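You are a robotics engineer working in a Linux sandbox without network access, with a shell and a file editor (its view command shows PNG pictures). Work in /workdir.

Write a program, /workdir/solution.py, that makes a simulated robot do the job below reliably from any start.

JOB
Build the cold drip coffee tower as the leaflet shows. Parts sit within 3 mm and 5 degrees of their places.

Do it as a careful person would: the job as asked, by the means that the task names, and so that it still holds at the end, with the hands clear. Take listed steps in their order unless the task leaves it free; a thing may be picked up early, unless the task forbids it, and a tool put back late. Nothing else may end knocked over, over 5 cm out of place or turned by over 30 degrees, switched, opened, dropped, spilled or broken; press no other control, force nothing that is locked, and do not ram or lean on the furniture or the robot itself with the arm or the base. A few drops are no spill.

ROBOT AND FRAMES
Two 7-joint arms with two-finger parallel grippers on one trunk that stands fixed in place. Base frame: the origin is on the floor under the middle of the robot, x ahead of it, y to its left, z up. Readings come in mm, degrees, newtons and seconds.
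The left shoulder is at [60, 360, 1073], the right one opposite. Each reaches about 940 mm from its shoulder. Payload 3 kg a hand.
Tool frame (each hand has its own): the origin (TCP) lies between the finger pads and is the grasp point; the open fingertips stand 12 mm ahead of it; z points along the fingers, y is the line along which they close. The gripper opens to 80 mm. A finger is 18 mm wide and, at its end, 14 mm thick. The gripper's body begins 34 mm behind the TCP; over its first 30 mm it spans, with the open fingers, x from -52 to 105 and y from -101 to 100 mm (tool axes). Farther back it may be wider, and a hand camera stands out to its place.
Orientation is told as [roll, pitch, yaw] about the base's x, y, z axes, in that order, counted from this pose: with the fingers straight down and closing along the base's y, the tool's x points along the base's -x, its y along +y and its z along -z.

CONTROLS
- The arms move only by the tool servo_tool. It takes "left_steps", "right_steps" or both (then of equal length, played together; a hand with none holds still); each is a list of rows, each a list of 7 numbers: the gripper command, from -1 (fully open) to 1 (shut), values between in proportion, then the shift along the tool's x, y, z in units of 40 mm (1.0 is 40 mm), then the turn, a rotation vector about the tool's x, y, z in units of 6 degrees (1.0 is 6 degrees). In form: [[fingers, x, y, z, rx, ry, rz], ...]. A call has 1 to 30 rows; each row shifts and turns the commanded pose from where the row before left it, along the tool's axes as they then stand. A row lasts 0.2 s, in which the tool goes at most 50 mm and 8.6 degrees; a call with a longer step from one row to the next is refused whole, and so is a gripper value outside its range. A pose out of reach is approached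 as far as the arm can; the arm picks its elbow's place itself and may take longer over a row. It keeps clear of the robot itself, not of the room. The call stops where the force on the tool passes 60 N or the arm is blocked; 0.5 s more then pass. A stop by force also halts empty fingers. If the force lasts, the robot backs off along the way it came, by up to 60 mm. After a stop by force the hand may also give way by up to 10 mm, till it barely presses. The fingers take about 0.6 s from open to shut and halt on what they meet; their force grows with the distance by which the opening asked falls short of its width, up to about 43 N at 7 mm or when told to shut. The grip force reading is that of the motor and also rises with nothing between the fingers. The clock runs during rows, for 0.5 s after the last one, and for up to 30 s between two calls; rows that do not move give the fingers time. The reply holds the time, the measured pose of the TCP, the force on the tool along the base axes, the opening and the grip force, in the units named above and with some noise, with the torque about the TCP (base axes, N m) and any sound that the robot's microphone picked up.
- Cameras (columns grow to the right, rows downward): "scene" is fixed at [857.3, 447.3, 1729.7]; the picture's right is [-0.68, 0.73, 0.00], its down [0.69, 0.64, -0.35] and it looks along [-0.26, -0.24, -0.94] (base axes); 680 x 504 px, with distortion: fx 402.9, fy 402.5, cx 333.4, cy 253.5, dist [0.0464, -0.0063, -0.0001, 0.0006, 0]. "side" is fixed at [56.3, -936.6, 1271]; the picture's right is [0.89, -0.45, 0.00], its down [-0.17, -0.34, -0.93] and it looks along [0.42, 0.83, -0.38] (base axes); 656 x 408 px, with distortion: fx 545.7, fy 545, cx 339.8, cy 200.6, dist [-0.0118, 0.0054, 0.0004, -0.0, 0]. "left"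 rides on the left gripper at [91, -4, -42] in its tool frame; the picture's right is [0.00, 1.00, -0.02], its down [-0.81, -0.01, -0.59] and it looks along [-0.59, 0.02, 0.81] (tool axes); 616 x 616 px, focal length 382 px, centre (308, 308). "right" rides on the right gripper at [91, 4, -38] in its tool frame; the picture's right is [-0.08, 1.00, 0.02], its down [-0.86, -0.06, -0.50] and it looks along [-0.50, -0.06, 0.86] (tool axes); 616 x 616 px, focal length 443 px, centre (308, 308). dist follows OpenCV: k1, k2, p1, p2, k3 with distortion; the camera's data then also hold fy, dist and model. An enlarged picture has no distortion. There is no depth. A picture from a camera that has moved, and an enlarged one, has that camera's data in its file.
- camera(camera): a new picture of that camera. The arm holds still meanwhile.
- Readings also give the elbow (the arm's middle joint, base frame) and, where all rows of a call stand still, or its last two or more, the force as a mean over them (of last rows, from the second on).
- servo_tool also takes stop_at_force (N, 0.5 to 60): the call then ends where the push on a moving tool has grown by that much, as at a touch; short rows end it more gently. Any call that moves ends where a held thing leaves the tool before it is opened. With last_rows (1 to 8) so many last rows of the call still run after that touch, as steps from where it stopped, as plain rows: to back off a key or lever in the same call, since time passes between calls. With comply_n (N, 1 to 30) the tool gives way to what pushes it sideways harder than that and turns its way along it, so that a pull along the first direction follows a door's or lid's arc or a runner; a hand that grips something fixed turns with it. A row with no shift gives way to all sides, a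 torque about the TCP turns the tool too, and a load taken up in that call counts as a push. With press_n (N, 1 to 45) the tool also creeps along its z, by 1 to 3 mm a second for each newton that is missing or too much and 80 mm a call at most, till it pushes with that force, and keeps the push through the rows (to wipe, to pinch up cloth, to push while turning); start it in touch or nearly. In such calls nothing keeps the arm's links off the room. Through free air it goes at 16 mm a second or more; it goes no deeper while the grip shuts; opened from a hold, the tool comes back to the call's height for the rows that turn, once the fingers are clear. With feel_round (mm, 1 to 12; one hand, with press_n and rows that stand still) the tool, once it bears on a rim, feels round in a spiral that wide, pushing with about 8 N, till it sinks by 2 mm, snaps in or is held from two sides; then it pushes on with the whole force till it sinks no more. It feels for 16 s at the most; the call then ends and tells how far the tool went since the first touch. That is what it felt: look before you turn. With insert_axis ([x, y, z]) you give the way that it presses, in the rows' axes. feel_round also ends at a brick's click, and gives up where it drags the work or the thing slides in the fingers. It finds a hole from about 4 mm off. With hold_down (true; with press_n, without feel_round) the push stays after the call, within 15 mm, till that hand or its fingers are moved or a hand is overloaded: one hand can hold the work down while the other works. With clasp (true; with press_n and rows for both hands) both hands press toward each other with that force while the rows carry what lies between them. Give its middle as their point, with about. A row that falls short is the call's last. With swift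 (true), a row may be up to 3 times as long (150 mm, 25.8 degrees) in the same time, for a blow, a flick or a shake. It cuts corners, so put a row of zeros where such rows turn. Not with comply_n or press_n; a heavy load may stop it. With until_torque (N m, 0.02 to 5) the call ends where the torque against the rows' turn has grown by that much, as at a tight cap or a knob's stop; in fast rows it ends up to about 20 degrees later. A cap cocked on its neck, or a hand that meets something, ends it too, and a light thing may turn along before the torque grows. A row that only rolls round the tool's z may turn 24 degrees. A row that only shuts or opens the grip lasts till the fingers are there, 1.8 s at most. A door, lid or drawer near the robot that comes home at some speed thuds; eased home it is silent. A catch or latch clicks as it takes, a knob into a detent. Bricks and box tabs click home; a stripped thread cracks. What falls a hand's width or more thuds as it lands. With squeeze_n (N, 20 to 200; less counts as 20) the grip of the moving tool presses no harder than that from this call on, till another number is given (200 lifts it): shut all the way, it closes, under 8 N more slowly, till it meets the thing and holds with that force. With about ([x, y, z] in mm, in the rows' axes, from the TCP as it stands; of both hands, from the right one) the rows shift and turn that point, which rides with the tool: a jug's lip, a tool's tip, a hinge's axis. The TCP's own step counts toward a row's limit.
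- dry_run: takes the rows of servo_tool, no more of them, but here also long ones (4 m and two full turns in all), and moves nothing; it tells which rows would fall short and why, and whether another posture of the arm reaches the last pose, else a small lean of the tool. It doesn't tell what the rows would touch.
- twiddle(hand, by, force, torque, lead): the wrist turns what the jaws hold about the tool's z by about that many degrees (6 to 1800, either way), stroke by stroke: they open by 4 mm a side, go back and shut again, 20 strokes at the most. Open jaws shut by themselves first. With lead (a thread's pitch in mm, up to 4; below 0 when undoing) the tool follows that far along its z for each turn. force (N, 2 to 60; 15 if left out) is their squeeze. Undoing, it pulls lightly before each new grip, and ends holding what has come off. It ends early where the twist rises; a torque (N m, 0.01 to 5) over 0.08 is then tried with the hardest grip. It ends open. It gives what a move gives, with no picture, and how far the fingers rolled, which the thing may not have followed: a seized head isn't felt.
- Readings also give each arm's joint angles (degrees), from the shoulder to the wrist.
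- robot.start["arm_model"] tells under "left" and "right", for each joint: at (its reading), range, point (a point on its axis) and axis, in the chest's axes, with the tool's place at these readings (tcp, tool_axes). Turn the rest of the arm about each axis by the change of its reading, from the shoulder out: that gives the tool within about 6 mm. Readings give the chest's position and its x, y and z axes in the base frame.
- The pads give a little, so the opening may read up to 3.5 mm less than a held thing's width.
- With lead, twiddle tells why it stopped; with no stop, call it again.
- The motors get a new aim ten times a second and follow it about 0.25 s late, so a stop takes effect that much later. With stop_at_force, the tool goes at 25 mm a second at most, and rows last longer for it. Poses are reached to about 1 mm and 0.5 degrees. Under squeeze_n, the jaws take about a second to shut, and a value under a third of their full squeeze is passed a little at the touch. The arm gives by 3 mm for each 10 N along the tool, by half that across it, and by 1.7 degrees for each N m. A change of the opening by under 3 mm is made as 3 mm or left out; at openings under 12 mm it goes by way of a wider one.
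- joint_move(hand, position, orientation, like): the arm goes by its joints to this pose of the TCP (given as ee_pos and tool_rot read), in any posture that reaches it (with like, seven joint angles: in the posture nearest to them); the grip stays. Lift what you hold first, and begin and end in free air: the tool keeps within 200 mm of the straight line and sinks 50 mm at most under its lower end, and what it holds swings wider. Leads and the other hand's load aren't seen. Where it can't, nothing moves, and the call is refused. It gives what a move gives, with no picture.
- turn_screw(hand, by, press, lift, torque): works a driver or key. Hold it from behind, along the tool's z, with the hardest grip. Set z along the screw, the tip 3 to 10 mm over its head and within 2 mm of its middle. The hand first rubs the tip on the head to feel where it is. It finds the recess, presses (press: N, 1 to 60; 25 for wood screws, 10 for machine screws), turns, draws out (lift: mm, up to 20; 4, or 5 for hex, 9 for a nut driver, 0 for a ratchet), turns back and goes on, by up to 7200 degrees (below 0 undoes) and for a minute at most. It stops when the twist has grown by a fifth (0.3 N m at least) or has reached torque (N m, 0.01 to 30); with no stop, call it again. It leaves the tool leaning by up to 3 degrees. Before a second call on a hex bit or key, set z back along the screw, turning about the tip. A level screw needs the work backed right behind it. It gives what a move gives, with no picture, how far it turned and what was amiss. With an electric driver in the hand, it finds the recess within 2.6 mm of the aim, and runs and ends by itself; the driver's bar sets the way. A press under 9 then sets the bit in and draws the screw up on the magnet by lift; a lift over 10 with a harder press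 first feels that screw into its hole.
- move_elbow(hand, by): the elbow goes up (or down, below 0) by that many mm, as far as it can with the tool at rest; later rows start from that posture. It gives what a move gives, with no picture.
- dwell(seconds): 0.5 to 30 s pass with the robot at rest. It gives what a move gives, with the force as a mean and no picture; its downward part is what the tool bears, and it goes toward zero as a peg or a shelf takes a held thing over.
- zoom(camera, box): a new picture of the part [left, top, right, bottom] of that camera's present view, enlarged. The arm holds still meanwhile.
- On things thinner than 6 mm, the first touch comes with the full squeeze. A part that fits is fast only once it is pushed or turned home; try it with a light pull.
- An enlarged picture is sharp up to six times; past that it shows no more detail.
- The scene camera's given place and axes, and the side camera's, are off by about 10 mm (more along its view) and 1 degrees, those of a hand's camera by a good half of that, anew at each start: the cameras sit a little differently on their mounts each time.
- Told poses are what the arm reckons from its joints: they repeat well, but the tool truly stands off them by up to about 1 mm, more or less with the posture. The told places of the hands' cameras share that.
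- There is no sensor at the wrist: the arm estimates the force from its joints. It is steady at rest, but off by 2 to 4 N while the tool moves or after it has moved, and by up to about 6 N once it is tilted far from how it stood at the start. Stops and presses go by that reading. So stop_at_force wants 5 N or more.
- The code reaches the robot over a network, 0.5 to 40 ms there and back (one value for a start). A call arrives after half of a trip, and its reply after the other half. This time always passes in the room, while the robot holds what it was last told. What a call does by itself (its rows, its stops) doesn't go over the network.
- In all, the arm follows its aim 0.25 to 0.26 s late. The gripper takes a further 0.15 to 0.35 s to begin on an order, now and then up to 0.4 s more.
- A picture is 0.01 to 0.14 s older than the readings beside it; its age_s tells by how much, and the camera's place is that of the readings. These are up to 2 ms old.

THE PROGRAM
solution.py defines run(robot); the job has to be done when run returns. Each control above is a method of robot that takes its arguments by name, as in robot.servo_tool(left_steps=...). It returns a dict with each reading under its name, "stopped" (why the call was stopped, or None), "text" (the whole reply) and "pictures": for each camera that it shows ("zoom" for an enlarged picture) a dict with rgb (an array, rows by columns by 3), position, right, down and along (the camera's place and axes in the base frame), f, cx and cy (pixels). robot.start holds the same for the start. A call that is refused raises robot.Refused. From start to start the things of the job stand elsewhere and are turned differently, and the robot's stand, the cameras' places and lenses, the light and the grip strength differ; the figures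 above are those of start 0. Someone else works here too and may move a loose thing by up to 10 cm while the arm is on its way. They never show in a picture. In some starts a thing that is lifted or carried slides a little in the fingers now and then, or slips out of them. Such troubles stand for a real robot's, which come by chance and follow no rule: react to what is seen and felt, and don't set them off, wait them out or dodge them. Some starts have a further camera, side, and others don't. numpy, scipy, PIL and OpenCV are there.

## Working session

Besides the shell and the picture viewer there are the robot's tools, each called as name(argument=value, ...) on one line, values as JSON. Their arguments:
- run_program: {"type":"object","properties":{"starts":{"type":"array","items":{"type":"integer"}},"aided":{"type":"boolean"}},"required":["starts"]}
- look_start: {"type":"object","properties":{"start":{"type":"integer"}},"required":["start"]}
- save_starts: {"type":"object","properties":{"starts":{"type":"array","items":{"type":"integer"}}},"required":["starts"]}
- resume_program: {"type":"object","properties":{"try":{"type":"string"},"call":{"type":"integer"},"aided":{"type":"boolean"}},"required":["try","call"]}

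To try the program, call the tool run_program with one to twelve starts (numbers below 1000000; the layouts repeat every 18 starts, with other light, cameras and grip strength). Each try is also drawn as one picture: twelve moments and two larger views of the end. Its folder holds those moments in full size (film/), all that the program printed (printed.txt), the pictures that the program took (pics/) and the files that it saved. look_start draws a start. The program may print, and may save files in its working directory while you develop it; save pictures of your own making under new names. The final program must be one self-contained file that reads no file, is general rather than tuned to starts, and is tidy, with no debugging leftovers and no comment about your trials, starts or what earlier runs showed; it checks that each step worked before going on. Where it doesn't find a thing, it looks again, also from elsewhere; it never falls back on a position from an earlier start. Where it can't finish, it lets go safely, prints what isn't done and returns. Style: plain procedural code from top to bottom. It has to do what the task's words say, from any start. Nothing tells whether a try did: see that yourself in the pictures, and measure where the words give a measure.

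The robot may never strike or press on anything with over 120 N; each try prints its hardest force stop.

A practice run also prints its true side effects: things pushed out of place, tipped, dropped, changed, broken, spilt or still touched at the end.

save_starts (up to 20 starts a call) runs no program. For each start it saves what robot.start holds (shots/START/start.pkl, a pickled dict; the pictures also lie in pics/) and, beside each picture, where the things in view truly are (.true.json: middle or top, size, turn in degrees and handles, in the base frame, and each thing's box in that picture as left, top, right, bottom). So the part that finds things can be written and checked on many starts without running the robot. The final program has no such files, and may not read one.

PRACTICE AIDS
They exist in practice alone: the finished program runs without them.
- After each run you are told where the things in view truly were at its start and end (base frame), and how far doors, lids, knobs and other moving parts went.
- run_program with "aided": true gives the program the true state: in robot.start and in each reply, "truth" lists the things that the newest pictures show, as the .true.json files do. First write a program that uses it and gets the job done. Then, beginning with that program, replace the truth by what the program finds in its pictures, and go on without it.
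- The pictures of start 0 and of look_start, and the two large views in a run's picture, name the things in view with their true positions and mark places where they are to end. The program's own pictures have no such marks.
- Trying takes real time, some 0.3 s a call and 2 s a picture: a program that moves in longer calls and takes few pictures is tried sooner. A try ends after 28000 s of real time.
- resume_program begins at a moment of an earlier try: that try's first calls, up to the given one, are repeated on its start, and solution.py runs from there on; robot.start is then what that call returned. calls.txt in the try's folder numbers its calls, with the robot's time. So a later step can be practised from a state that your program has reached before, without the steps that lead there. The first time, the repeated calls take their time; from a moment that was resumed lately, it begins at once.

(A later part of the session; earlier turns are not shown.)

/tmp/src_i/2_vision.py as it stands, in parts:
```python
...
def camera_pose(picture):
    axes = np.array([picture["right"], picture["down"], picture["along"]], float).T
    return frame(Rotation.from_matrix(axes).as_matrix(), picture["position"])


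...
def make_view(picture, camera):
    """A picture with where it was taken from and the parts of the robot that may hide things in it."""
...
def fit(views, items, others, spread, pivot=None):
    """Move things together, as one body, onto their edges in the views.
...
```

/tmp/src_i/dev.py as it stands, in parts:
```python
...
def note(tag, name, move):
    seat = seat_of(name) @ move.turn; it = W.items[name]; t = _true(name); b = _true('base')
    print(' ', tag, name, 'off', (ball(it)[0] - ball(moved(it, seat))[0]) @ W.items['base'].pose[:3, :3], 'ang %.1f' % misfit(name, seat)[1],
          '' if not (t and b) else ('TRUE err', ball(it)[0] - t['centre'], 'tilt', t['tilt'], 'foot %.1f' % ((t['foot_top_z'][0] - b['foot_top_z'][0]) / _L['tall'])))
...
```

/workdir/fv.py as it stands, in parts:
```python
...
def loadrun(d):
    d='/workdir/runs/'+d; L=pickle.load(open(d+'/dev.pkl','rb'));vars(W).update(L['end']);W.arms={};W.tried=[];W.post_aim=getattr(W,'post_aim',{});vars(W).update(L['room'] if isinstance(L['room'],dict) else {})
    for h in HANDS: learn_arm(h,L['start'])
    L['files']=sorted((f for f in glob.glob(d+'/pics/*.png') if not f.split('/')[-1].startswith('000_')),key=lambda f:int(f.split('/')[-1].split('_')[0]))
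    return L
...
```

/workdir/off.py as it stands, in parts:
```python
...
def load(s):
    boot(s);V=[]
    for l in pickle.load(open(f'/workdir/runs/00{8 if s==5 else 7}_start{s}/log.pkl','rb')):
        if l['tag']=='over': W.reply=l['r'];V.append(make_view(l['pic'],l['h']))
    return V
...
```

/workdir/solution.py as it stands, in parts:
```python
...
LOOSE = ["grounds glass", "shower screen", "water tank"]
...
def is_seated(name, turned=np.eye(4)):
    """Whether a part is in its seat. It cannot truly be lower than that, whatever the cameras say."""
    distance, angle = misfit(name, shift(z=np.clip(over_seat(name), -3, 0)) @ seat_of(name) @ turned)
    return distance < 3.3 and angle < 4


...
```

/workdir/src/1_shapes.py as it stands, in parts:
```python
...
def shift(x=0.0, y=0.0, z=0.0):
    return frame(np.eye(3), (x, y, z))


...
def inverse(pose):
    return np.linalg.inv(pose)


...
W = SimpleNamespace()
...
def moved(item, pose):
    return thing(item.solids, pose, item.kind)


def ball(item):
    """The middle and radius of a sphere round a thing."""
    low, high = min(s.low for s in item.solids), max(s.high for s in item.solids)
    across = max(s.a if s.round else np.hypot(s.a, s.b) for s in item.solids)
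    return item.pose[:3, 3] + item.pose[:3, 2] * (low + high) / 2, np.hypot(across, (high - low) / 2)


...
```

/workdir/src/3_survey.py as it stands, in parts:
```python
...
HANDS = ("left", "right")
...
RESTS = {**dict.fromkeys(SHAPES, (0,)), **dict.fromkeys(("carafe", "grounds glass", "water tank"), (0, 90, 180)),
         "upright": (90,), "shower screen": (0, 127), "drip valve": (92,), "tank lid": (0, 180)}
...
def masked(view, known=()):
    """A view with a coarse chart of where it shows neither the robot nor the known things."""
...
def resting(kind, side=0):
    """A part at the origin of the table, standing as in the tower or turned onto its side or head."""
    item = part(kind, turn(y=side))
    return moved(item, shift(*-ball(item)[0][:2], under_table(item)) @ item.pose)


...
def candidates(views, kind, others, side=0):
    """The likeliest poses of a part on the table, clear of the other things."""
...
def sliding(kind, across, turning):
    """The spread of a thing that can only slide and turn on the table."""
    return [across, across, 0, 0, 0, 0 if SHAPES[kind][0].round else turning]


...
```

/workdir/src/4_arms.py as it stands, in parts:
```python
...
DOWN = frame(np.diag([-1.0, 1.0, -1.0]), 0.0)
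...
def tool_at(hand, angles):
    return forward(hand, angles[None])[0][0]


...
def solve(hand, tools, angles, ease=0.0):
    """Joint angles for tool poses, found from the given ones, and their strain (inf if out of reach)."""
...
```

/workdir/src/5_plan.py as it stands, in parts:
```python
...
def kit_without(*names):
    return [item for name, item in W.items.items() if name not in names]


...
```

View /tmp/a.png

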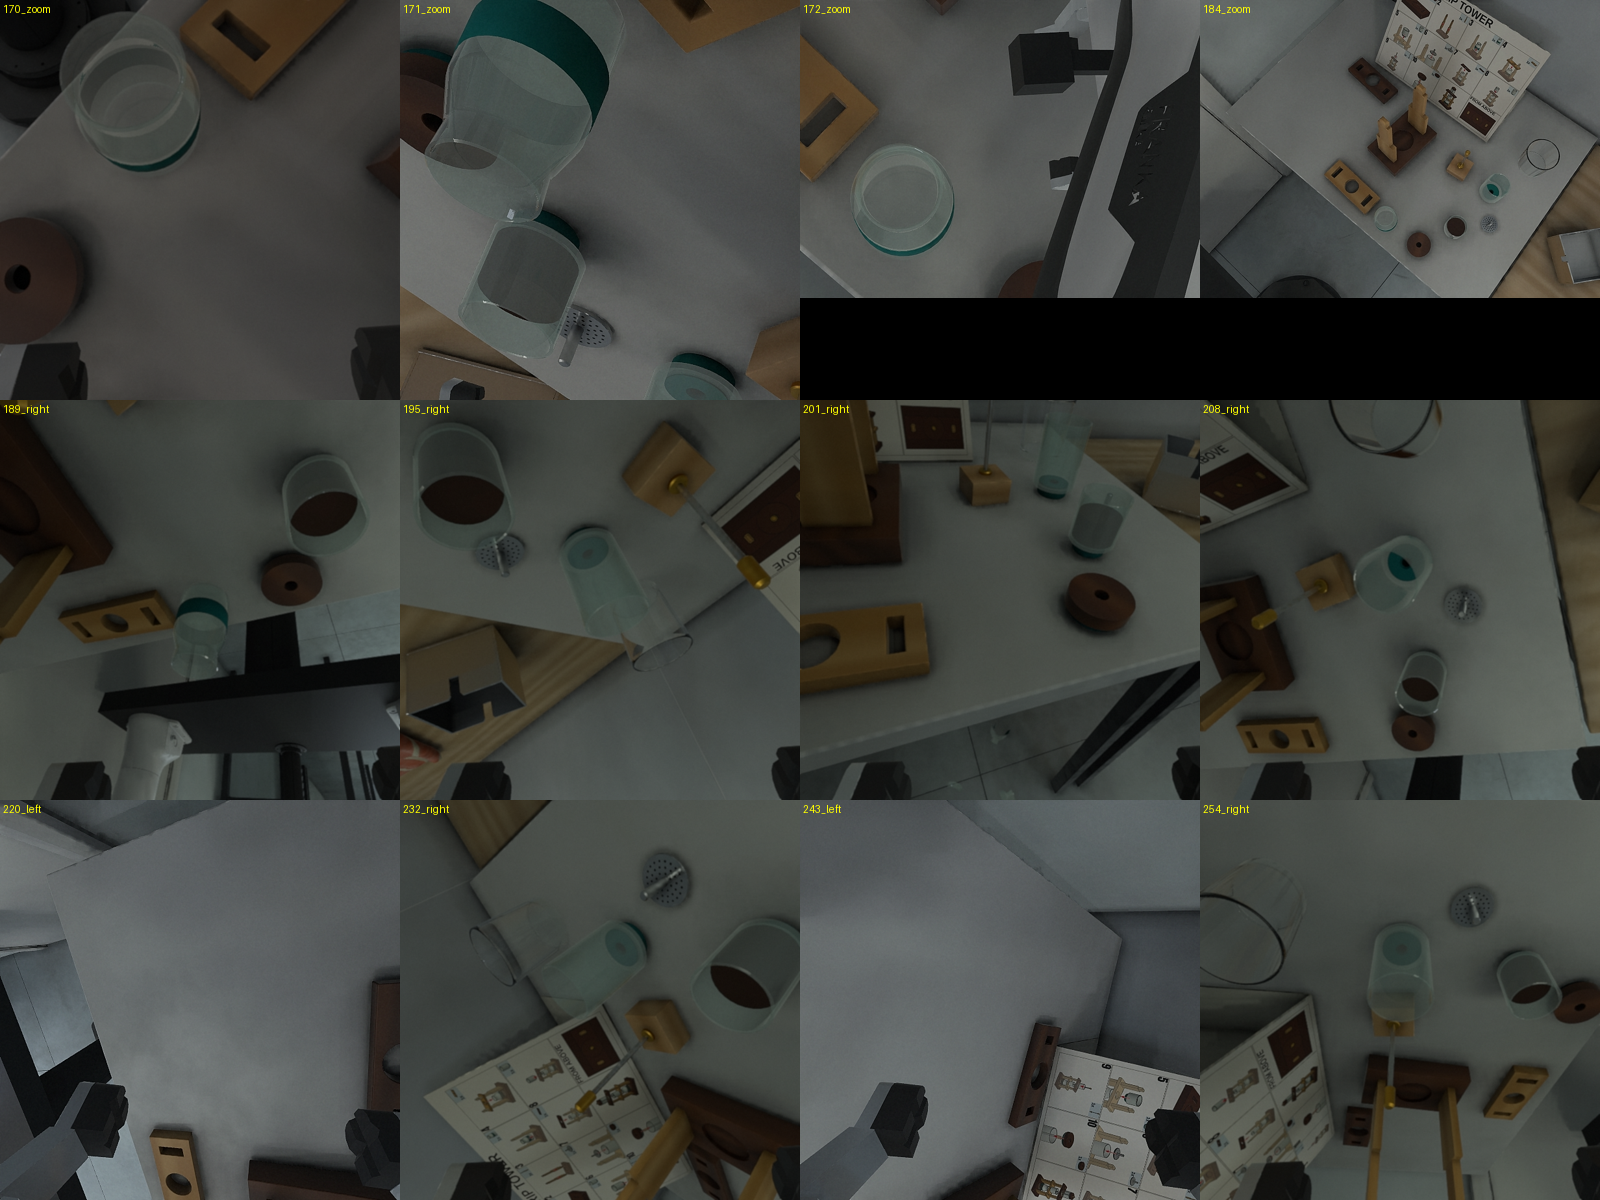

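```bash
cd /workdir && cat > build.sh <<'E'
#!/bin/bash
cd /workdir; cat src/[0-9]_*.py > solution.py
if [ "$1" != final ]; then
  sed -i 's/^        centred = name not in LOOSE/        note("before release", name, move)\n&/; s/^    if not is_seated(name, move.turn):/    note("after release", name, move)\n&/' solution.py
  cat src/dev.py >> solution.py
else
  python3 -c "s=open('solution.py').read().rstrip()+'\n'; open('solution.py','w').write(s)"
fi
python3 -c "import solution" && wc -l solution.py
E
./build.sh && grep -c 'note("' solution.py && cat src/3_survey.py | sed -n 100,280p; cat t22.py
```

```text
2182 solution.py
2
    normal *= np.sign(normal[0])
    across = unit(np.cross(UP, normal))
    pose = frame(np.c_[normal, across, np.cross(normal, across)], marks.mean(axis=0))
    local = apply(inverse(pose), marks)
    (_, right, low), (_, left, high) = local.min(axis=0), local.max(axis=0)
    return thing([box(50, (left - right) / 2 + 20, low - 60, high + 25, x=50)], pose @ shift(y=(left + right) / 2))


def on_level(cells, height):
    return np.concatenate([cells, np.full((*cells.shape[:-1], 1), height)], axis=-1)


def masked(view, known=()):
    """A view with a coarse chart of where it shows neither the robot nor the known things."""
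    rows, columns = np.mgrid[0:view.rgb.shape[0] + 4:4, 0:view.rgb.shape[1] + 4:4]
    rays = rays_through(view, np.c_[columns.ravel(), rows.ravel()])
    depth, _ = render([*view.blinds, *known], view.pose[:3, 3], rays)
    view.free = ndimage.minimum_filter(np.isinf(depth).reshape(rows.shape), 3).astype(np.float32)
    return view


def unblinded(view, pixels):
    """Whether pixels lie in the picture and off what is masked in it."""
    free = view.free if hasattr(view, "free") else masked(view).free
    return in_picture(view, pixels) & (sample(free, pixels / 4) > 0.99)


def plan_layers(views, points, image_of=features):
    """What each view shows at points of a level grid, and which of them it sees."""
    pixels = [project(view, points) for view in views]
    return (np.array([sample(image_of(view), at) for view, at in zip(views, pixels)]),
            np.array([unblinded(view, at) for view, at in zip(views, pixels)], np.float32))


def plan_picture(layers, seen):
    weights = seen.reshape(seen.shape + (1,) * (layers.ndim - seen.ndim))
    return (layers * weights).sum(axis=0) / np.maximum(weights.sum(axis=0), 1)


def find_table(views):
    """Set the table's colour in each camera and, from where the flat parts agree in all views, its rough height."""
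    cells, eye_height = MAP[40:170:2, 180:400:2], np.mean([view.pose[2, 3] for view in views])
    heights, discord = eye_height - np.arange(260, 600, 3.0), []
    for height in heights:
        layers, seen = plan_layers(views, on_level(cells, height))
        mean, shared = plan_picture(layers, seen), seen * (seen.sum(axis=0) > 2)
        discord.append((length(layers - mean) ** 2 * shared).sum() / (length(layers) ** 2 * shared).sum())
    W.table = heights[np.argmin(discord)] - 12
    for hand in HANDS:
        own = [view for view in views if view.camera == hand]
        layers, seen = plan_layers(own, on_level(cells, W.table), lambda view: view.rgb)
        colours = layers[seen > 0].astype(float)
        tint = colours / W.white[hand]
        W.white[hand] = np.median(colours[np.ptp(tint, axis=1) < 0.15 * tint.mean(axis=1)], axis=0)
    for view in views:
        del view.features


def speckle(view):
    """Small dark dots, as on the shower screen."""
    grey = cv2.GaussianBlur(np.log(view.rgb.mean(axis=2, dtype=np.float32) + 8), (0, 0), 0.7)
    ring = cv2.circle(np.zeros((7, 7), np.uint8), (3, 3), 3, 1)
    return np.clip(cv2.erode(grey, ring) - grey - 0.04, 0, 0.15)


def roundness(grey, radius):
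    """The share of a circle round each cell of a plan picture that lies on an edge."""
    slope_x, slope_y = (ndimage.gaussian_filter(grey, 0.7, order=order) for order in ((1, 0), (0, 1)))
    angles, shares = np.radians(np.arange(0, 360, 15)), []
    for x, y in zip(np.cos(angles), np.sin(angles)):
        edge = np.clip(140 * (abs(slope_x * x + slope_y * y) - 2 * abs(slope_y * x - slope_x * y)), 0, 1)
        shares.append(ndimage.shift(edge, (-radius * x / CELL, -radius * y / CELL), order=1))
    return np.mean(shares, axis=0)


def grey_blobs(layers, seen):
    """How much each cell of a plan lies among colourless edges that run in more than one direction."""
    slope_x, slope_y = (ndimage.gaussian_filter(layers[..., 0], (0, 0.7, 0.7), order=order)
                        for order in ((0, 1, 0), (0, 0, 1)))
    plain = ndimage.minimum_filter(seen * (length(layers[..., 1:]) < 0.12), (1, 5, 5))
    weights = plain / (slope_x ** 2 + slope_y ** 2 + 0.02 ** 2)
    xx, yy, xy = (ndimage.gaussian_filter(plan_picture(weights * product, seen), 13 / CELL)
                  for product in (slope_x ** 2, slope_y ** 2, slope_x * slope_y))
    return xx + yy - np.hypot(xx - yy, 2 * xy)


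def rim_points(item, spacing):
    return apply(item.pose, np.vstack([outline(solid, UP, spacing)[0] for solid in item.solids]))


def under_table(item):
    """How far a thing's lowest point lies under the table top."""
    return W.table - rim_points(item, 2.0)[:, 2].min()


def resting(kind, side=0):
    """A part at the origin of the table, standing as in the tower or turned onto its side or head."""
    item = part(kind, turn(y=side))
    return moved(item, shift(*-ball(item)[0][:2], under_table(item)) @ item.pose)


def likeness(picture, item, height):
    """How much each cell of a plan picture looks like the middle of the thing, from 0 to 1."""
    half = int(ball(item)[1] / CELL) + 4
    cells = CELL * np.stack(np.mgrid[-half:half + 1, -half:half + 1], axis=-1)
    points, pattern, body = on_level(cells, height).reshape(-1, 3), 0.0, False
    for eye in np.array([(-250, -150, 420), (-250, 150, 420), (-80, 0, 420)]) + height * UP:
        colour = np.nan_to_num(render([item], eye, unit(points - eye))[1], nan=1.1).reshape(*cells.shape[:2], 3)
        pattern, body = pattern + (colour - 1) @ FEATURES.T / 3, body | (colour != 1).any(axis=2)
    mask = ndimage.binary_fill_holes(ndimage.binary_dilation(body, iterations=3))

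    def mean(image, kernel):
        return cv2.filter2D(image, -1, (kernel / mask.sum()).astype(np.float32))

    common = sum(mean(picture[..., k], pattern[..., k]) for k in range(3))
    level, power = mean(picture, mask), mean(length(picture) ** 2, mask)
    own_level, own_power = pattern[mask].mean(axis=0), np.mean(length(pattern[mask]) ** 2)
    own_variance = own_power - own_level @ own_level
    same_colour = common / np.sqrt((power + 0.2 * own_power) * own_power)
    same_form = (common - level @ own_level) / np.sqrt((power - length(level) ** 2 + 0.2 * own_variance) * own_variance)
    return np.maximum(same_colour, 0) * np.maximum(same_form, 0)


def candidates(views, kind, others, side=0):
    """The likeliest poses of a part on the table, clear of the other things."""
    item = resting(kind, side)
    height, period = (ball(item)[0][2] - W.table + 5, 360 * (side < 180)) if side else PLAN_VIEWS[kind]
    points = on_level(MAP, W.table + height * (1 if side else W.tall))
    yaws, toppled = np.arange(0, max(period, 1), 6.0), period == 360 and item.solids[0].round
    layers, seen = plan_layers(views, points)
    picture, found, count = plan_picture(layers, seen), [], 8 if toppled else 3
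    if kind == "shower screen" and side:
        item = moved(item, shift(*-item.pose[:2, 3]) @ item.pose)
        scores, count = np.array([grey_blobs(layers, seen)] * len(yaws)), 3 * count
    elif kind == "shower screen":
        speckles = cv2.GaussianBlur(plan_picture(*plan_layers(views, points, speckle)), (0, 0), 12 / CELL)
        scores = np.array([(speckles + 0.001) * roundness(picture[..., 0], item.solids[0].a) ** 2])
    else:
        scores = np.array([likeness(picture, moved(item, turn(z=yaw) @ item.pose), points[0, 0, 2]) for yaw in yaws])
    floor = on_level(MAP, W.table + 5)
    for other in others:
        away = length(floor - ball(other)[0])
        near = away < ball(other)[1] + 20
        gap = np.min([solid_distance(solid, apply(inverse(other.pose), floor[near])) for solid in other.solids], axis=0)
        scores[:, near] *= (gap > 8) & (away[near] > 20)
    for _ in range(count):
        best, *cell = np.unravel_index(np.argmax(scores), scores.shape)
        found.append(moved(item, shift(*MAP[tuple(cell)]) @ turn(z=yaws[best]) @ item.pose))
        alike = abs((yaws - yaws[best] + 180) % 360 - 180) <= (42 if toppled else 180)
        scores[alike[:, None, None] & (length(MAP - MAP[tuple(cell)]) < 35)] = -1
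    return found


def sliding(kind, across, turning):
    """The spread of a thing that can only slide and turn on the table."""
    return [across, across, 0, 0, 0, 0 if SHAPES[kind][0].round else turning]


def merit(result):
    return result.share * min(result.count, 60)


def locate(views, kind, others, side):
    """The best fit of a part anywhere on the table."""
    spread = [6, 6, 0, 0, 0, 10 if SHAPES[kind][0].round else 4] if side % 180 else sliding(kind, 6, 4)
    best = max((fit(views, [item], others, spread) for item in candidates(views, kind, others, side)), key=merit)
    return max(best, fit(views, best.items, others, spread), key=merit)


def measure_kit(views):
    """Set the kit's two scales and the table's height from an upright and the pale shelf."""
    W.wide = W.tall = 1.0
    for kind, side, scales in (("upright", 90, (0.08, 0.08)), ("pale shelf", 0, (0.04, 0)), ("upright", 90, (0, 0.03))):
        fits = [fit(views, [item], [], [7, 7, 3, 0, 0, 3, *scales]) for item in candidates(views, kind, [], side)]
        change = max(fits, key=lambda result: result.share).change
        W.table, W.wide, W.tall = W.table + change[2], W.wide * (1 + change[6]), W.tall * (1 + change[7])


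"replay logged searches: python3 t22.py name-substring part nparts"
from fv import *
def cases(sub='',most=3):
    for d in sorted(glob.glob('runs/0[2-9]*_start*')):
        if d[5:] in ('025_start48','025_start45','024_start4') or 'start111' in d: continue
        try: T=open(d+'/dev.txt').read()
        except: continue
        if not any('LIKELIEST' in l and sub in l for l in T.split('\n')): continue
        try: L=loadrun(d[5:])
        except Exception as e: continue
        n={}
        for k,(V,name,guesses,st,tr) in enumerate(L.get('searches',[])):
            if sub not in name or not tr: continue
            kind=st['items'][name].kind
            T=[t for t in tr if kind in t['name']]
            if kind=='upright':
                o=ball(st['items'][[u for u in UPRIGHTS if u!=name][0]])[0];T=sorted(T,key=lambda t:-length(t['centre']-o))
            if not T or T[0]['centre'][2]<st['table']-20: continue
            t=T[0];key=(name,tuple(np.round(np.array(t['centre'])/8)));n[key]=n.get(key,0)+1
            if n[key]>most: continue
            vars(W).update(st);W.leaflet=W.fixtures[0];guesses=first_guesses(name)
            for v in V: withrgb(L,v)
            yield d[5:],k,V,name,guesses,t
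if __name__=='__main__':
    for i,(d,k,V,name,guesses,t) in enumerate(cases(sys.argv[1])):
        if i%int(sys.argv[3])!=int(sys.argv[2]): continue
        t0=time.time();r=likeliest(V,name,guesses);it=r.items[0];e=length(ball(it)[0]-t['centre'])
        print(d,k,name,'sh %.2f n %d'%(r.share,r.count),'err %.0f'%e,'lean %.0f/%d'%(lean(it.pose),t['tilt']),'BAD'*int(e>10),'%.1fs'%(time.time()-t0),flush=True)
```

run_program(starts=[179,173], aided=true)

```text
start 179: the program ran to its end; ended at 804 s after 581 calls; force stops 0; side effects: none; picture: runs/040_start179/film.png
truly, at the start (base frame, mm): tower base middle [768.0, 26.0, 841.0], turned 174.0 degrees; tower upright middle [675.0, 247.0, 831.0], turned 8.0 degrees; tower upright middle [753.0, 390.0, 831.0], turned 11.0 degrees; pale shelf middle [579.0, 51.0, 833.0], turned -93.0 degrees; dark shelf middle [867.0, 226.0, 833.0], turned -96.0 degrees; glass carafe middle [628.0, -107.0, 874.0], turned -63.0 degrees; grounds glass middle [668.0, -236.0, 860.0], turned 167.0 degrees; shower screen middle [740.0, -302.0, 841.0], turned -173.0 degrees; water tank middle [811.0, -254.0, 875.0], turned -160.0 degrees; drip valve middle [813.0, -146.0, 903.0], turned -176.0 degrees; tank lid middle [575.0, -190.0, 836.0], turned 30.0 degrees; door lever middle [362.0, 582.0, 1094.0], turned to -0.0 degrees (shut 0.0, open 40.0); valve holder middle [813.0, -146.0, 841.0], turned -84.0 degrees
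truly, at the end (base frame, mm): tower base middle [767.0, 26.0, 841.0], turned 175.0 degrees; tower upright middle [826.0, 20.0, 966.0], turned -5.0 degrees; tower upright middle [709.0, 31.0, 966.0], turned -5.0 degrees; pale shelf middle [768.0, 26.0, 973.0], turned 175.0 degrees; dark shelf middle [767.0, 26.0, 1084.0], turned 175.0 degrees; glass carafe middle [767.0, 25.0, 901.0], turned -113.0 degrees; grounds glass middle [768.0, 26.0, 1003.0], turned -48.0 degrees; shower screen middle [767.0, 26.0, 1032.0], turned -132.0 degrees; water tank middle [767.0, 26.0, 1129.0], turned -91.0 degrees; drip valve middle [768.0, 26.0, 1143.0], turned -154.0 degrees; tank lid middle [768.0, 27.0, 1183.0], turned -6.0 degrees; door lever middle [362.0, 582.0, 1094.0], turned to -0.0 degrees (shut 0.0, open 40.0)
truly, parts that move: door lever turns from 0 (shut) to 40 (open) degrees: -0 at the start, -0 to -0 on the way, -0 at the end
['The tower is built.']

start 173: the program ran to its end; ended at 2710 s after 1435 calls; force stops 0; side effects: none; picture: runs/040_start173/film.png
truly, at the start (base frame, mm): tower base middle [780.0, 151.0, 787.0], turned -141.0 degrees; tower upright middle [662.0, 363.0, 780.0], turned 19.0 degrees; tower upright middle [734.0, 494.0, 780.0], turned -7.0 degrees; pale shelf middle [614.0, 153.0, 781.0], turned -136.0 degrees; dark shelf middle [813.0, 361.0, 781.0], turned -95.0 degrees; glass carafe middle [854.0, 34.0, 814.0], turned -74.0 degrees; grounds glass middle [572.0, 13.0, 803.0], turned 70.0 degrees; shower screen middle [705.0, 26.0, 787.0], turned -16.0 degrees; water tank middle [614.0, -103.0, 814.0], turned 115.0 degrees; drip valve middle [726.0, -106.0, 836.0], turned 137.0 degrees;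 tank lid middle [778.0, 2.0, 783.0], turned -164.0 degrees; washing-up liquid middle [840.0, -116.0, 883.0], turned 123.0 degrees; door lever middle [341.0, 661.0, 987.0], turned to -0.0 degrees (shut 0.0, open 40.0); valve holder middle [726.0, -106.0, 787.0], turned -70.0 degrees; knock rod middle [681.0, -322.0, 729.0], turned -119.0 degrees
truly, at the end (base frame, mm): tower base middle [779.0, 153.0, 787.0], turned -142.0 degrees; tower upright middle [738.0, 121.0, 886.0], turned 39.0 degrees; tower upright middle [820.0, 186.0, 886.0], turned 38.0 degrees; pale shelf middle [779.0, 154.0, 892.0], turned 38.0 degrees; dark shelf middle [780.0, 153.0, 980.0], turned -142.0 degrees; glass carafe middle [780.0, 153.0, 835.0], turned -95.0 degrees; grounds glass middle [780.0, 154.0, 916.0], turned 78.0 degrees; shower screen middle [780.0, 154.0, 939.0], turned -23.0 degrees; water tank middle [780.0, 152.0, 1016.0], turned 139.0 degrees; drip valve middle [780.0, 152.0, 1027.0], turned 155.0 degrees; tank lid middle [780.0, 152.0, 1058.0], turned -141.0 degrees; door lever middle [341.0, 661.0, 987.0], turned to -0.0 degrees (shut 0.0, open 40.0)
truly, parts that move: door lever turns from 0 (shut) to 40 (open) degrees: -0 at the start, -0 to -0 on the way, -0 at the end; door turns from 0 (shut) to 100 (open) degrees: 0 at the start, 0 to 0 on the way, 0 at the end
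['Setback: the grounds glass is nowhere to be seen', 'Setback: the grounds glass is nowhere to be seen', 'Setback: the grounds glass is nowhere to be seen', 'Setback: the grounds glass is nowhere to be seen', 'Not done: grounds glass']
```

```bash
cd /workdir && grep -n "Setback\|MISSED\|LIKELIEST\|check" runs/040_start173/dev.txt | cut -c1-190 | head -60; cat fv.py; cat runs/039_start179/pics/189_right.json | head -c 900
```

```text
781:   check base 0.81 560 
785:   check upright 0.73 166 
789:   check upright 0.80 275 
793:   check carafe 0.62 126 
797:   check pale shelf 0.91 152 
801:   check grounds glass 0.26 223 MISSED
805:   check shower screen 0.67 85 
809:   check dark shelf 0.62 574 
813:   check water tank 0.60 290 
817:   check drip valve 0.39 230 
821:   check tank lid 0.90 284 
836:   LIKELIEST#0 grounds glass ['s188', 'l189'] sh 0.37 n 197 [779.5 154.3 915.8] lean 1 ([780.0, 154.0, 916.0], 0)
854:   LIKELIEST#1 grounds glass ['s188', 'l189', 'l190'] sh 0.32 n 293 [780.  154.  915.6] lean 1 ([780.0, 154.0, 916.0], 0)
873:   LIKELIEST#2 grounds glass ['s188', 'l189', 'l190', 'l191'] sh 0.28 n 481 [779.2 154.4 915.9] lean 1 ([780.0, 154.0, 916.0], 0)
891:   LIKELIEST#3 grounds glass ['s188', 'l191', 'l192'] sh 0.23 n 199 [779.1 155.1 915.2] lean 0 ([780.0, 154.0, 916.0], 0)
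910:   LIKELIEST#4 grounds glass ['s188', 'l191', 'l192', 'l193'] sh 0.25 n 245 [779.  155.  915.3] lean 1 ([780.0, 154.0, 916.0], 0)
928:   LIKELIEST#5 grounds glass ['s188', 'l193', 'l194'] sh 0.23 n 99 [780.  153.8 915.8] lean 1 ([780.0, 154.0, 916.0], 0)
946:   LIKELIEST#6 grounds glass ['s188', 'l193', 'l194', 'l195'] sh 0.21 n 99 [780.  153.8 915.9] lean 1 ([780.0, 154.0, 916.0], 0)
963:   LIKELIEST#7 grounds glass ['s188', 'l195', 'l196'] sh 0.28 n 73 [509.4 652.9 798.7] lean 90 ([780.0, 154.0, 916.0], 0)
983:   LIKELIEST#8 grounds glass ['s188', 'l195', 'l196', 'l197'] sh 0.40 n 37 [778.5 153.7 915.6] lean 1 ([780.0, 154.0, 916.0], 0)
1003:   LIKELIEST#9 grounds glass ['s188', 'l197', 'l198'] sh 0.23 n 124 [779.1 154.1 915.4] lean 0 ([780.0, 154.0, 916.0], 0)
1023:   LIKELIEST#10 grounds glass ['s188', 'l197', 'l198', 'l199'] sh 0.25 n 171 [779.3 154.2 915.4] lean 0 ([780.0, 154.0, 916.0], 0)
1042:   LIKELIEST#11 grounds glass ['s188', 'l199', 'l200'] sh 0.34 n 111 [778.7 154.7 915.6] lean 2 ([780.0, 154.0, 916.0], 0)
1066:   LIKELIEST#12 grounds glass ['s188', 'l199', 'l200', 'r201'] sh 0.27 n 147 [778.7 154.7 915.5] lean 2 ([780.0, 154.0, 916.0], 0)
1091:   LIKELIEST#13 grounds glass ['s188', 'r201', 'l202'] sh 0.25 n 129 [510.2 660.3 798.7] lean 90 ([780.0, 154.0, 916.0], 0)
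1092:Setback: the grounds glass is nowhere to be seen
1102:   check base 0.79 560 
1106:   check upright 0.73 174 
1110:   check upright 0.81 272 
1114:   check carafe 0.73 120 
1118:   check pale shelf 0.92 151 
1122:   check grounds glass 0.27 197 MISSED
1126:   check shower screen 0.80 87 
1130:   check dark shelf 0.60 570 
1134:   check water tank 0.63 301 
1138:   check drip valve 0.48 217 
1142:   check tank lid 0.89 283 
1157:   LIKELIEST#14 grounds glass ['s206', 'l207'] sh 0.41 n 171 [779.4 153.7 915.4] lean 2 ([780.0, 154.0, 916.0], 0)
1178:   LIKELIEST#15 grounds glass ['s206', 'l207', 'l208'] sh 0.28 n 281 [779.2 154.1 916. ] lean 2 ([780.0, 154.0, 916.0], 0)
1197:   LIKELIEST#16 grounds glass ['s206', 'l207', 'l208', 'l209'] sh 0.27 n 463 [779.1 154.2 916.1] lean 2 ([780.0, 154.0, 916.0], 0)
1216:   LIKELIEST#17 grounds glass ['s206', 'l209', 'l210'] sh 0.31 n 175 [780.7 153.9 915.7] lean 1 ([780.0, 154.0, 916.0], 0)
1236:   LIKELIEST#18 grounds glass ['s206', 'l209', 'l210', 'l211'] sh 0.22 n 214 [780.2 154.  915.9] lean 1 ([780.0, 154.0, 916.0], 0)
1255:   LIKELIEST#19 grounds glass ['s206', 'l211', 'l212'] sh 0.17 n 183 [779.2 154.6 915.8] lean 0 ([780.0, 154.0, 916.0], 0)
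1277:   LIKELIEST#20 grounds glass ['s206', 'l211', 'l212', 'r213'] sh 0.18 n 219 [779.1 154.5 916.1] lean 1 ([780.0, 154.0, 916.0], 0)
1300:   LIKELIEST#21 grounds glass ['s206', 'r213', 'l214'] sh 0.35 n 194 [780.  153.1 915.5] lean 0 ([780.0, 154.0, 916.0], 0)
1323:   LIKELIEST#22 grounds glass ['s206', 'r213', 'l214', 'r215'] sh 0.28 n 259 [779.  154.8 916.3] lean 0 ([780.0, 154.0, 916.0], 0)
1349:   LIKELIEST#23 grounds glass ['s206', 'r215', 'l216'] sh 0.25 n 177 [779.1 154.9 916.5] lean 2 ([780.0, 154.0, 916.0], 0)
1367:   LIKELIEST#24 grounds glass ['s206', 'r215', 'l216', 'l217'] sh 0.30 n 308 [778.9 154.9 915.5] lean 1 ([780.0, 154.0, 916.0], 0)
1386:   LIKELIEST#25 grounds glass ['s206', 'l217', 'l218'] sh 0.25 n 237 [778.8 154.8 915.4] lean 1 ([780.0, 154.0, 916.0], 0)
1406:   LIKELIEST#26 grounds glass ['s206', 'l217', 'l218', 'l219'] sh 0.25 n 283 [778.6 155.  915.4] lean 1 ([780.0, 154.0, 916.0], 0)
1425:   LIKELIEST#27 grounds glass ['s206', 'l219', 'l220'] sh 0.23 n 134 [778.7 155.  915.9] lean 0 ([780.0, 154.0, 916.0], 0)
1426:Setback: the grounds glass is nowhere to be seen
1436:   check base 0.78 563 
1440:   check upright 0.70 172 
1444:   check upright 0.72 279 
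1448:   check carafe 0.61 121 
1452:   check pale shelf 0.93 152 
1456:   check grounds glass 0.34 219 MISSED
1460:   check shower screen 0.76 85 
1464:   check dark shelf 0.62 577 
"python3 fv.py run_dir fit# ... -> v/f.png"
from off import *
def loadrun(d):
    d='/workdir/runs/'+d; L=pickle.load(open(d+'/dev.pkl','rb'));vars(W).update(L['end']);W.arms={};W.tried=[];W.post_aim=getattr(W,'post_aim',{});vars(W).update(L['room'] if isinstance(L['room'],dict) else {})
    for h in HANDS: learn_arm(h,L['start'])
    L['files']=sorted((f for f in glob.glob(d+'/pics/*.png') if not f.split('/')[-1].startswith('000_')),key=lambda f:int(f.split('/')[-1].split('_')[0]))
    return L
def withrgb(L,v):
    v.rgb=cv2.imread(L['files'][v.n])[...,::-1].copy();return v
if __name__=='__main__':
    ims=[]
    for a in sys.argv[1:]:
        if 'start' in a: L=loadrun(a);continue
        V,items,others,spread,pivot,res=L['fits'][int(a)]
        ims+=[cv2.resize(draw(withrgb(L,v),res,others,crop=False),(600,600),interpolation=cv2.INTER_AREA) for v in V]
    n=2 if len(ims)<=4 else 3
    ims+=[ims[0]*0]*(-len(ims)%n)
    im=np.vstack([np.hstack(ims[k:k+n]) for k in range(0,len(ims),n)])
    cv2.imwrite('/workdir/v/f.png',im if n==2 else cv2.resize(im,None,fx=.8,fy=.8,interpolation=cv2.INTER_AREA))
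{"position": [801.0, -234.4, 1091.8], "right": [-0.4466, -0.8861, -0.1236], "down": [-0.658, 0.2318, 0.7164], "along": [-0.6063, 0.4013, -0.6866], "f": 467.8, "cx": 308.0, "cy": 308.0, "age_s": 0.043}
```

```bash
cd /workdir && export OMP_NUM_THREADS=1; sed -n 798,800p runs/040_start173/dev.txt; cat off.py; python3 fv.py 040_start173 $(sed -n 798,800p runs/040_start173/dev.txt | sed 's/.*fit#\([0-9]*\).*/\1/')
```

```text
   fit#464 grounds glass ['l185'] sh 0.34 n 140 [ 0.4  0.9 -0.  -0.  -0.4 -0. ]
   fit#465 grounds glass ['r186'] sh 0.15 n 73 [-0.9  1.1  0.5  0.1  0.2  0. ]
   fit#466 grounds glass ['s187'] sh 0.10 n 10 [ 0.2 -0.2  0.  -0.1 -0.   0. ]
import glob,pickle,time,sys
import tools
from tools import truth,mont
exec(compile(''.join(open(f).read() for f in sorted(glob.glob('/workdir/src/[0-9]_*.py'))),'/tmp/all.py','exec'))
open('/tmp/all.py','w').write(''.join(open(f).read() for f in sorted(glob.glob('/workdir/src/[0-9]_*.py'))))
np.set_printoptions(suppress=True,precision=2,linewidth=200,legacy='1.25')
NAMES={'base':'tower base','upright':'tower upright','carafe':'glass carafe'}
def boot(s):
    st=W.reply=pickle.load(open(f'/workdir/shots/{s}/start.pkl','rb'));W.arms={};W.held={};W.table=0;W.post_aim={};W.tried=[]
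    W.random=np.random.default_rng(0);W.trim={h:np.zeros(13) for h in HANDS}
    for h in HANDS: learn_arm(h,st)
    W.told_mount={h:inverse(tool_now(h))@camera_pose(st['pictures'][h]) for h in HANDS}
def load(s):
    boot(s);V=[]
    for l in pickle.load(open(f'/workdir/runs/00{8 if s==5 else 7}_start{s}/log.pkl','rb')):
        if l['tag']=='over': W.reply=l['r'];V.append(make_view(l['pic'],l['h']))
    return V
def draw(view,items,others=(),k=2,crop=True,gain=None):
    e=expected_edges(view,items,others)
    im=np.clip(view.rgb[...,::-1]*(gain or 150/W.white[view.camera].mean()),0,255).astype(np.uint8)
    lo,hi=np.zeros(2,int),np.array(im.shape[1::-1])
    if crop and len(e.points):
        c=(e.pixels.min(0)+e.pixels.max(0))/2;r=np.ptp(e.pixels,axis=0).max()/2+14
        lo=np.maximum(c-r,0).astype(int);hi=np.minimum(c+r,hi).astype(int)
    im=im[lo[1]:hi[1],lo[0]:hi[0]];k=900/max(im.shape[:2]);im=cv2.resize(im,None,fx=k,fy=k,interpolation=cv2.INTER_CUBIC)
    if len(e.points):
        o,c=edge_offsets(edge_strengths(view,e,6))
        for p,oo,cc in zip(e.pixels,o,c):
            cv2.circle(im,tuple(np.rint((p-lo+.5)*k-.5).astype(int).tolist()),2,(0,255,0) if cc and abs(oo)<1.5 else (0,0,255),-1)
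    return im
STARTS=[0,1,2,3,5,6,8,10,11,12,14,15,16]
def sv(s):
    w,V,things,pts=pickle.load(open(f'/tmp/sv{s}.pkl','rb'));vars(W).update(w);return V,things,pts
```

View /workdir/v/f.png

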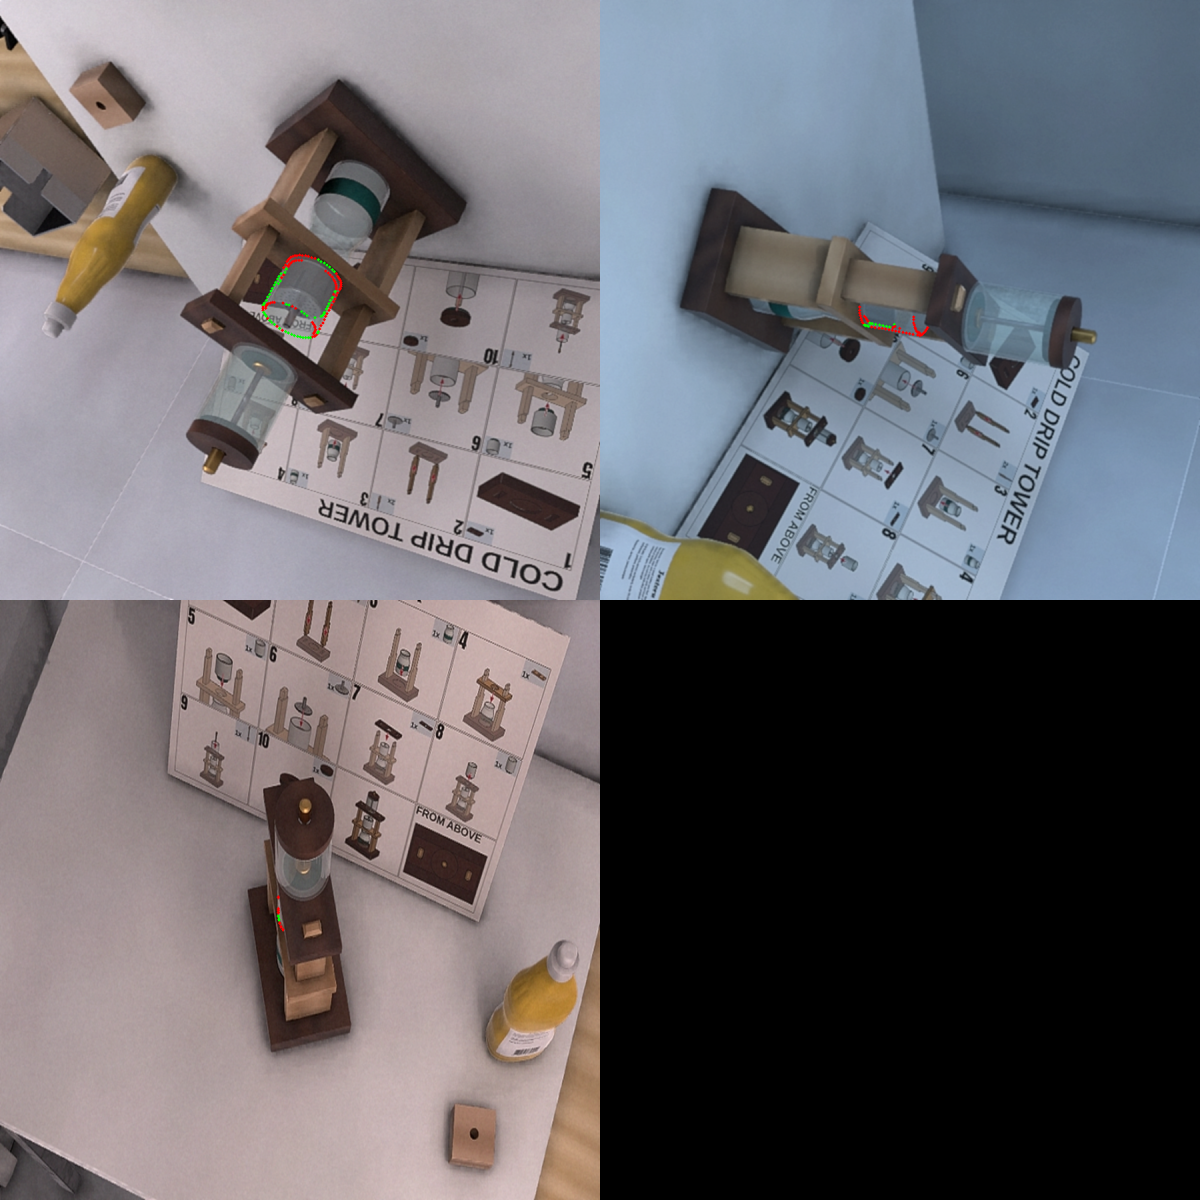

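```bash
cd /workdir && export OMP_NUM_THREADS=1; cat > t23.py <<'E'
from fv import *
import json
L=loadrun('040_start179')
st=[s for s in L['states'] if s[0]=='pick' and s[1]=='carafe'][0][3]
vars(W).update(st)
def mk(n):
    p=json.load(open(f'runs/039_start179/pics/{n}.json')); p['rgb']=cv2.imread(f'runs/039_start179/pics/{n}.png')[...,::-1].copy()
    cam=n.split('_')[1]
    for h in HANDS:
        W.reply[h+'_joint angles']=W.post[h].tolist(); t=tool_at(h,W.post[h])
        if h==cam:
            t=camera_pose(p)@inverse(W.told_mount[h]); W.reply[h+'_joint angles']=solve(h,t[None],W.post[h][None])[0][0].tolist()
        W.reply[h+'_ee_pos']=t[:3,3].tolist(); W.reply[h+'_tool_rot']=Rotation.from_matrix((t@DOWN)[:3,:3]).as_euler('xyz',degrees=True).tolist(); W.reply[h+'_gripper_width']=80
    return make_view(p,'scene' if cam=='zoom' else cam)
if __name__=='__main__':
    name='carafe';others=kit_without(name)
    for names in (['184_zoom','189_right'],['184_zoom','189_right','195_right'],['184_zoom','243_left','254_right']):
        V=[masked(mk(n),others+[W.leaflet]) for n in names]
        print(names)
        for side in RESTS[name]:
            spread = [6, 6, 0, 0, 0, 10] if side % 180 else sliding(name, 6, 4)
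            for c in candidates(V,name,others,side):
                r=fit(V,[c],others,spread); r2=fit(V,r.items,others,spread)
                print(side,ball(c)[0],ball(r2.items[0])[0],'%.2f %.2f %d'%(r.share,r2.share,r2.count))
        r=fit(V,[moved(resting(name),shift(575,-80)@resting(name).pose)],others,[15,15,0,0,0,0]); print('true',ball(r.items[0])[0],r.share,r.count)
E
python3 t23.py; grep -n "^MAP\|^CELL\|^PLAN_VIEWS\|^RESTS\|FLOOR_PLAN =" -A1 src/*.py
```

```text
['184_zoom', '189_right']
0 [615.   -97.5  872.15] [ 605.42 -105.28  872.15] 0.06 0.06 221
0 [ 872.5  -250.    872.15] [ 868.46 -252.73  872.15] 0.00 0.11 61
0 [620.   -62.5  872.15] [620.94 -58.51 872.15] 0.03 0.02 217
90 [ 587.5  -100.    853.38] [583.83 -98.3  853.38] 0.11 0.11 382
90 [565.   -80.   853.38] [547.37 -67.85 853.38] 0.17 0.16 357
90 [590.   -82.5  853.38] [586.29 -85.28 853.38] 0.07 0.09 353
90 [ 582.5  -115.    853.38] [ 562.79 -119.6   853.38] 0.10 0.09 423
90 [572.5  -82.5  853.38] [581.81 -97.11 853.38] 0.12 0.11 448
90 [560.   -85.   853.38] [545.71 -72.95 853.38] 0.10 0.16 346
90 [ 850.   -262.5   853.38] [ 844.84 -261.82  853.38] 0.27 0.35 75
90 [607.5  -90.   853.38] [627.2  -94.71 853.38] 0.07 0.06 506
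180 [567.5  -90.   872.15] [569.5  -84.72 872.15] 0.18 0.18 219
180 [ 627.5  -107.5   872.15] [ 631.16 -114.52  872.15] 0.08 0.08 251
180 [570.   605.   872.15] [567.2  607.86 872.15] 0.13 0.13 61
true [563.72 -79.72 872.15] 0.5955460278530066 210
['184_zoom', '189_right', '195_right']
0 [615.   -97.5  872.15] [ 605.38 -105.24  872.15] 0.05 0.06 221
0 [ 855.   -267.5   872.15] [ 844.91 -267.95  872.15] 0.12 0.10 152
0 [620.   -62.5  872.15] [621.21 -59.8  872.15] 0.03 0.03 216
90 [ 587.5  -100.    853.38] [583.81 -98.3  853.38] 0.11 0.11 381
90 [565.   -80.   853.38] [547.36 -67.88 853.38] 0.17 0.16 357
90 [590.   -82.5  853.38] [587.91 -87.86 853.38] 0.07 0.12 356
90 [ 582.5  -115.    853.38] [ 562.44 -119.49  853.38] 0.10 0.09 426
90 [572.5  -82.5  853.38] [575.06 -94.19 853.38] 0.10 0.11 430
90 [560.   -85.   853.38] [545.54 -73.07 853.38] 0.10 0.17 343
90 [ 840.   -280.    853.38] [ 837.19 -254.16  853.38] 0.11 0.06 252
90 [ 847.5  -255.    853.38] [ 823.4  -261.55  853.38] 0.05 0.09 251
180 [567.5  -90.   872.15] [569.5  -84.72 872.15] 0.19 0.18 219
180 [ 627.5  -107.5   872.15] [ 631.16 -114.51  872.15] 0.09 0.08 253
180 [ 837.5  -270.    872.15] [ 818.34 -257.81  872.15] 0.25 0.34 131
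true [563.72 -79.72 872.15] 0.5919037880258002 210
['184_zoom', '243_left', '254_right']
0 [ 862.5  -235.    872.15] [ 846.19 -236.18  872.15] 0.03 0.04 206
0 [570.   -85.   872.15] [566.58 -84.73 872.15] 0.02 0.03 155
0 [ 862.5  -280.    872.15] [ 857.22 -278.47  872.15] 0.03 0.01 219
90 [ 845.   -260.    853.38] [ 822.7  -255.43  853.38] 0.09 0.09 339
90 [ 815.   -217.5   853.38] [ 808.73 -222.71  853.38] 0.26 0.17 204
90 [ 495.   -205.    853.38] [ 509.89 -205.6   853.38] 0.22 0.22 193
90 [ 845.   -240.    853.38] [ 821.26 -241.04  853.38] 0.06 0.05 353
90 [ 847.5  -277.5   853.38] [ 839.06 -257.32  853.38] 0.04 0.03 305
90 [ 495.   -240.    853.38] [ 509.92 -242.01  853.38] 0.15 0.16 174
90 [ 795.   -212.5   853.38] [ 814.84 -228.32  853.38] 0.08 0.08 245
90 [ 495.   -170.    853.38] [ 509.41 -168.09  853.38] 0.21 0.21 215
180 [565.   -85.   872.15] [567.28 -87.37 872.15] 0.02 0.03 169
180 [570.   605.   872.15] [567.26 608.14 872.15] 0.12 0.13 61
180 [565.   550.   872.15] [563.84 552.31 872.15] 0.06 0.03 108
true [556.59 -55.42 872.15] 0.032900319679446934 165
src/3_survey.py:7:CELL = 2.5
src/3_survey.py:8:MAP = np.stack(np.meshgrid(np.arange(440, 1040, CELL), np.arange(-520, 820, CELL), indexing="ij"), axis=-1)
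src/3_survey.py-9-
--
src/3_survey.py:11:PLAN_VIEWS = {"base": (28, 180), "pale shelf": (14, 180), "dark shelf": (14, 180), "valve holder": (28, 90),
src/3_survey.py-12-              "carafe": (32, 0), "grounds glass": (42, 0), "shower screen": (2, 0), "water tank": (14, 0),
--
src/3_survey.py:16:RESTS = {**dict.fromkeys(SHAPES, (0,)), **dict.fromkeys(("carafe", "grounds glass", "water tank"), (0, 90, 180)),
src/3_survey.py-17-         "upright": (90,), "shower screen": (0, 127), "drip valve": (92,), "tank lid": (0, 180)}
--
src/4_arms.py:12:FLOOR_PLAN = np.stack(np.mgrid[-100:1200:FLOOR_CELL, -900:1000:FLOOR_CELL], axis=-1)
src/4_arms.py-13-
```

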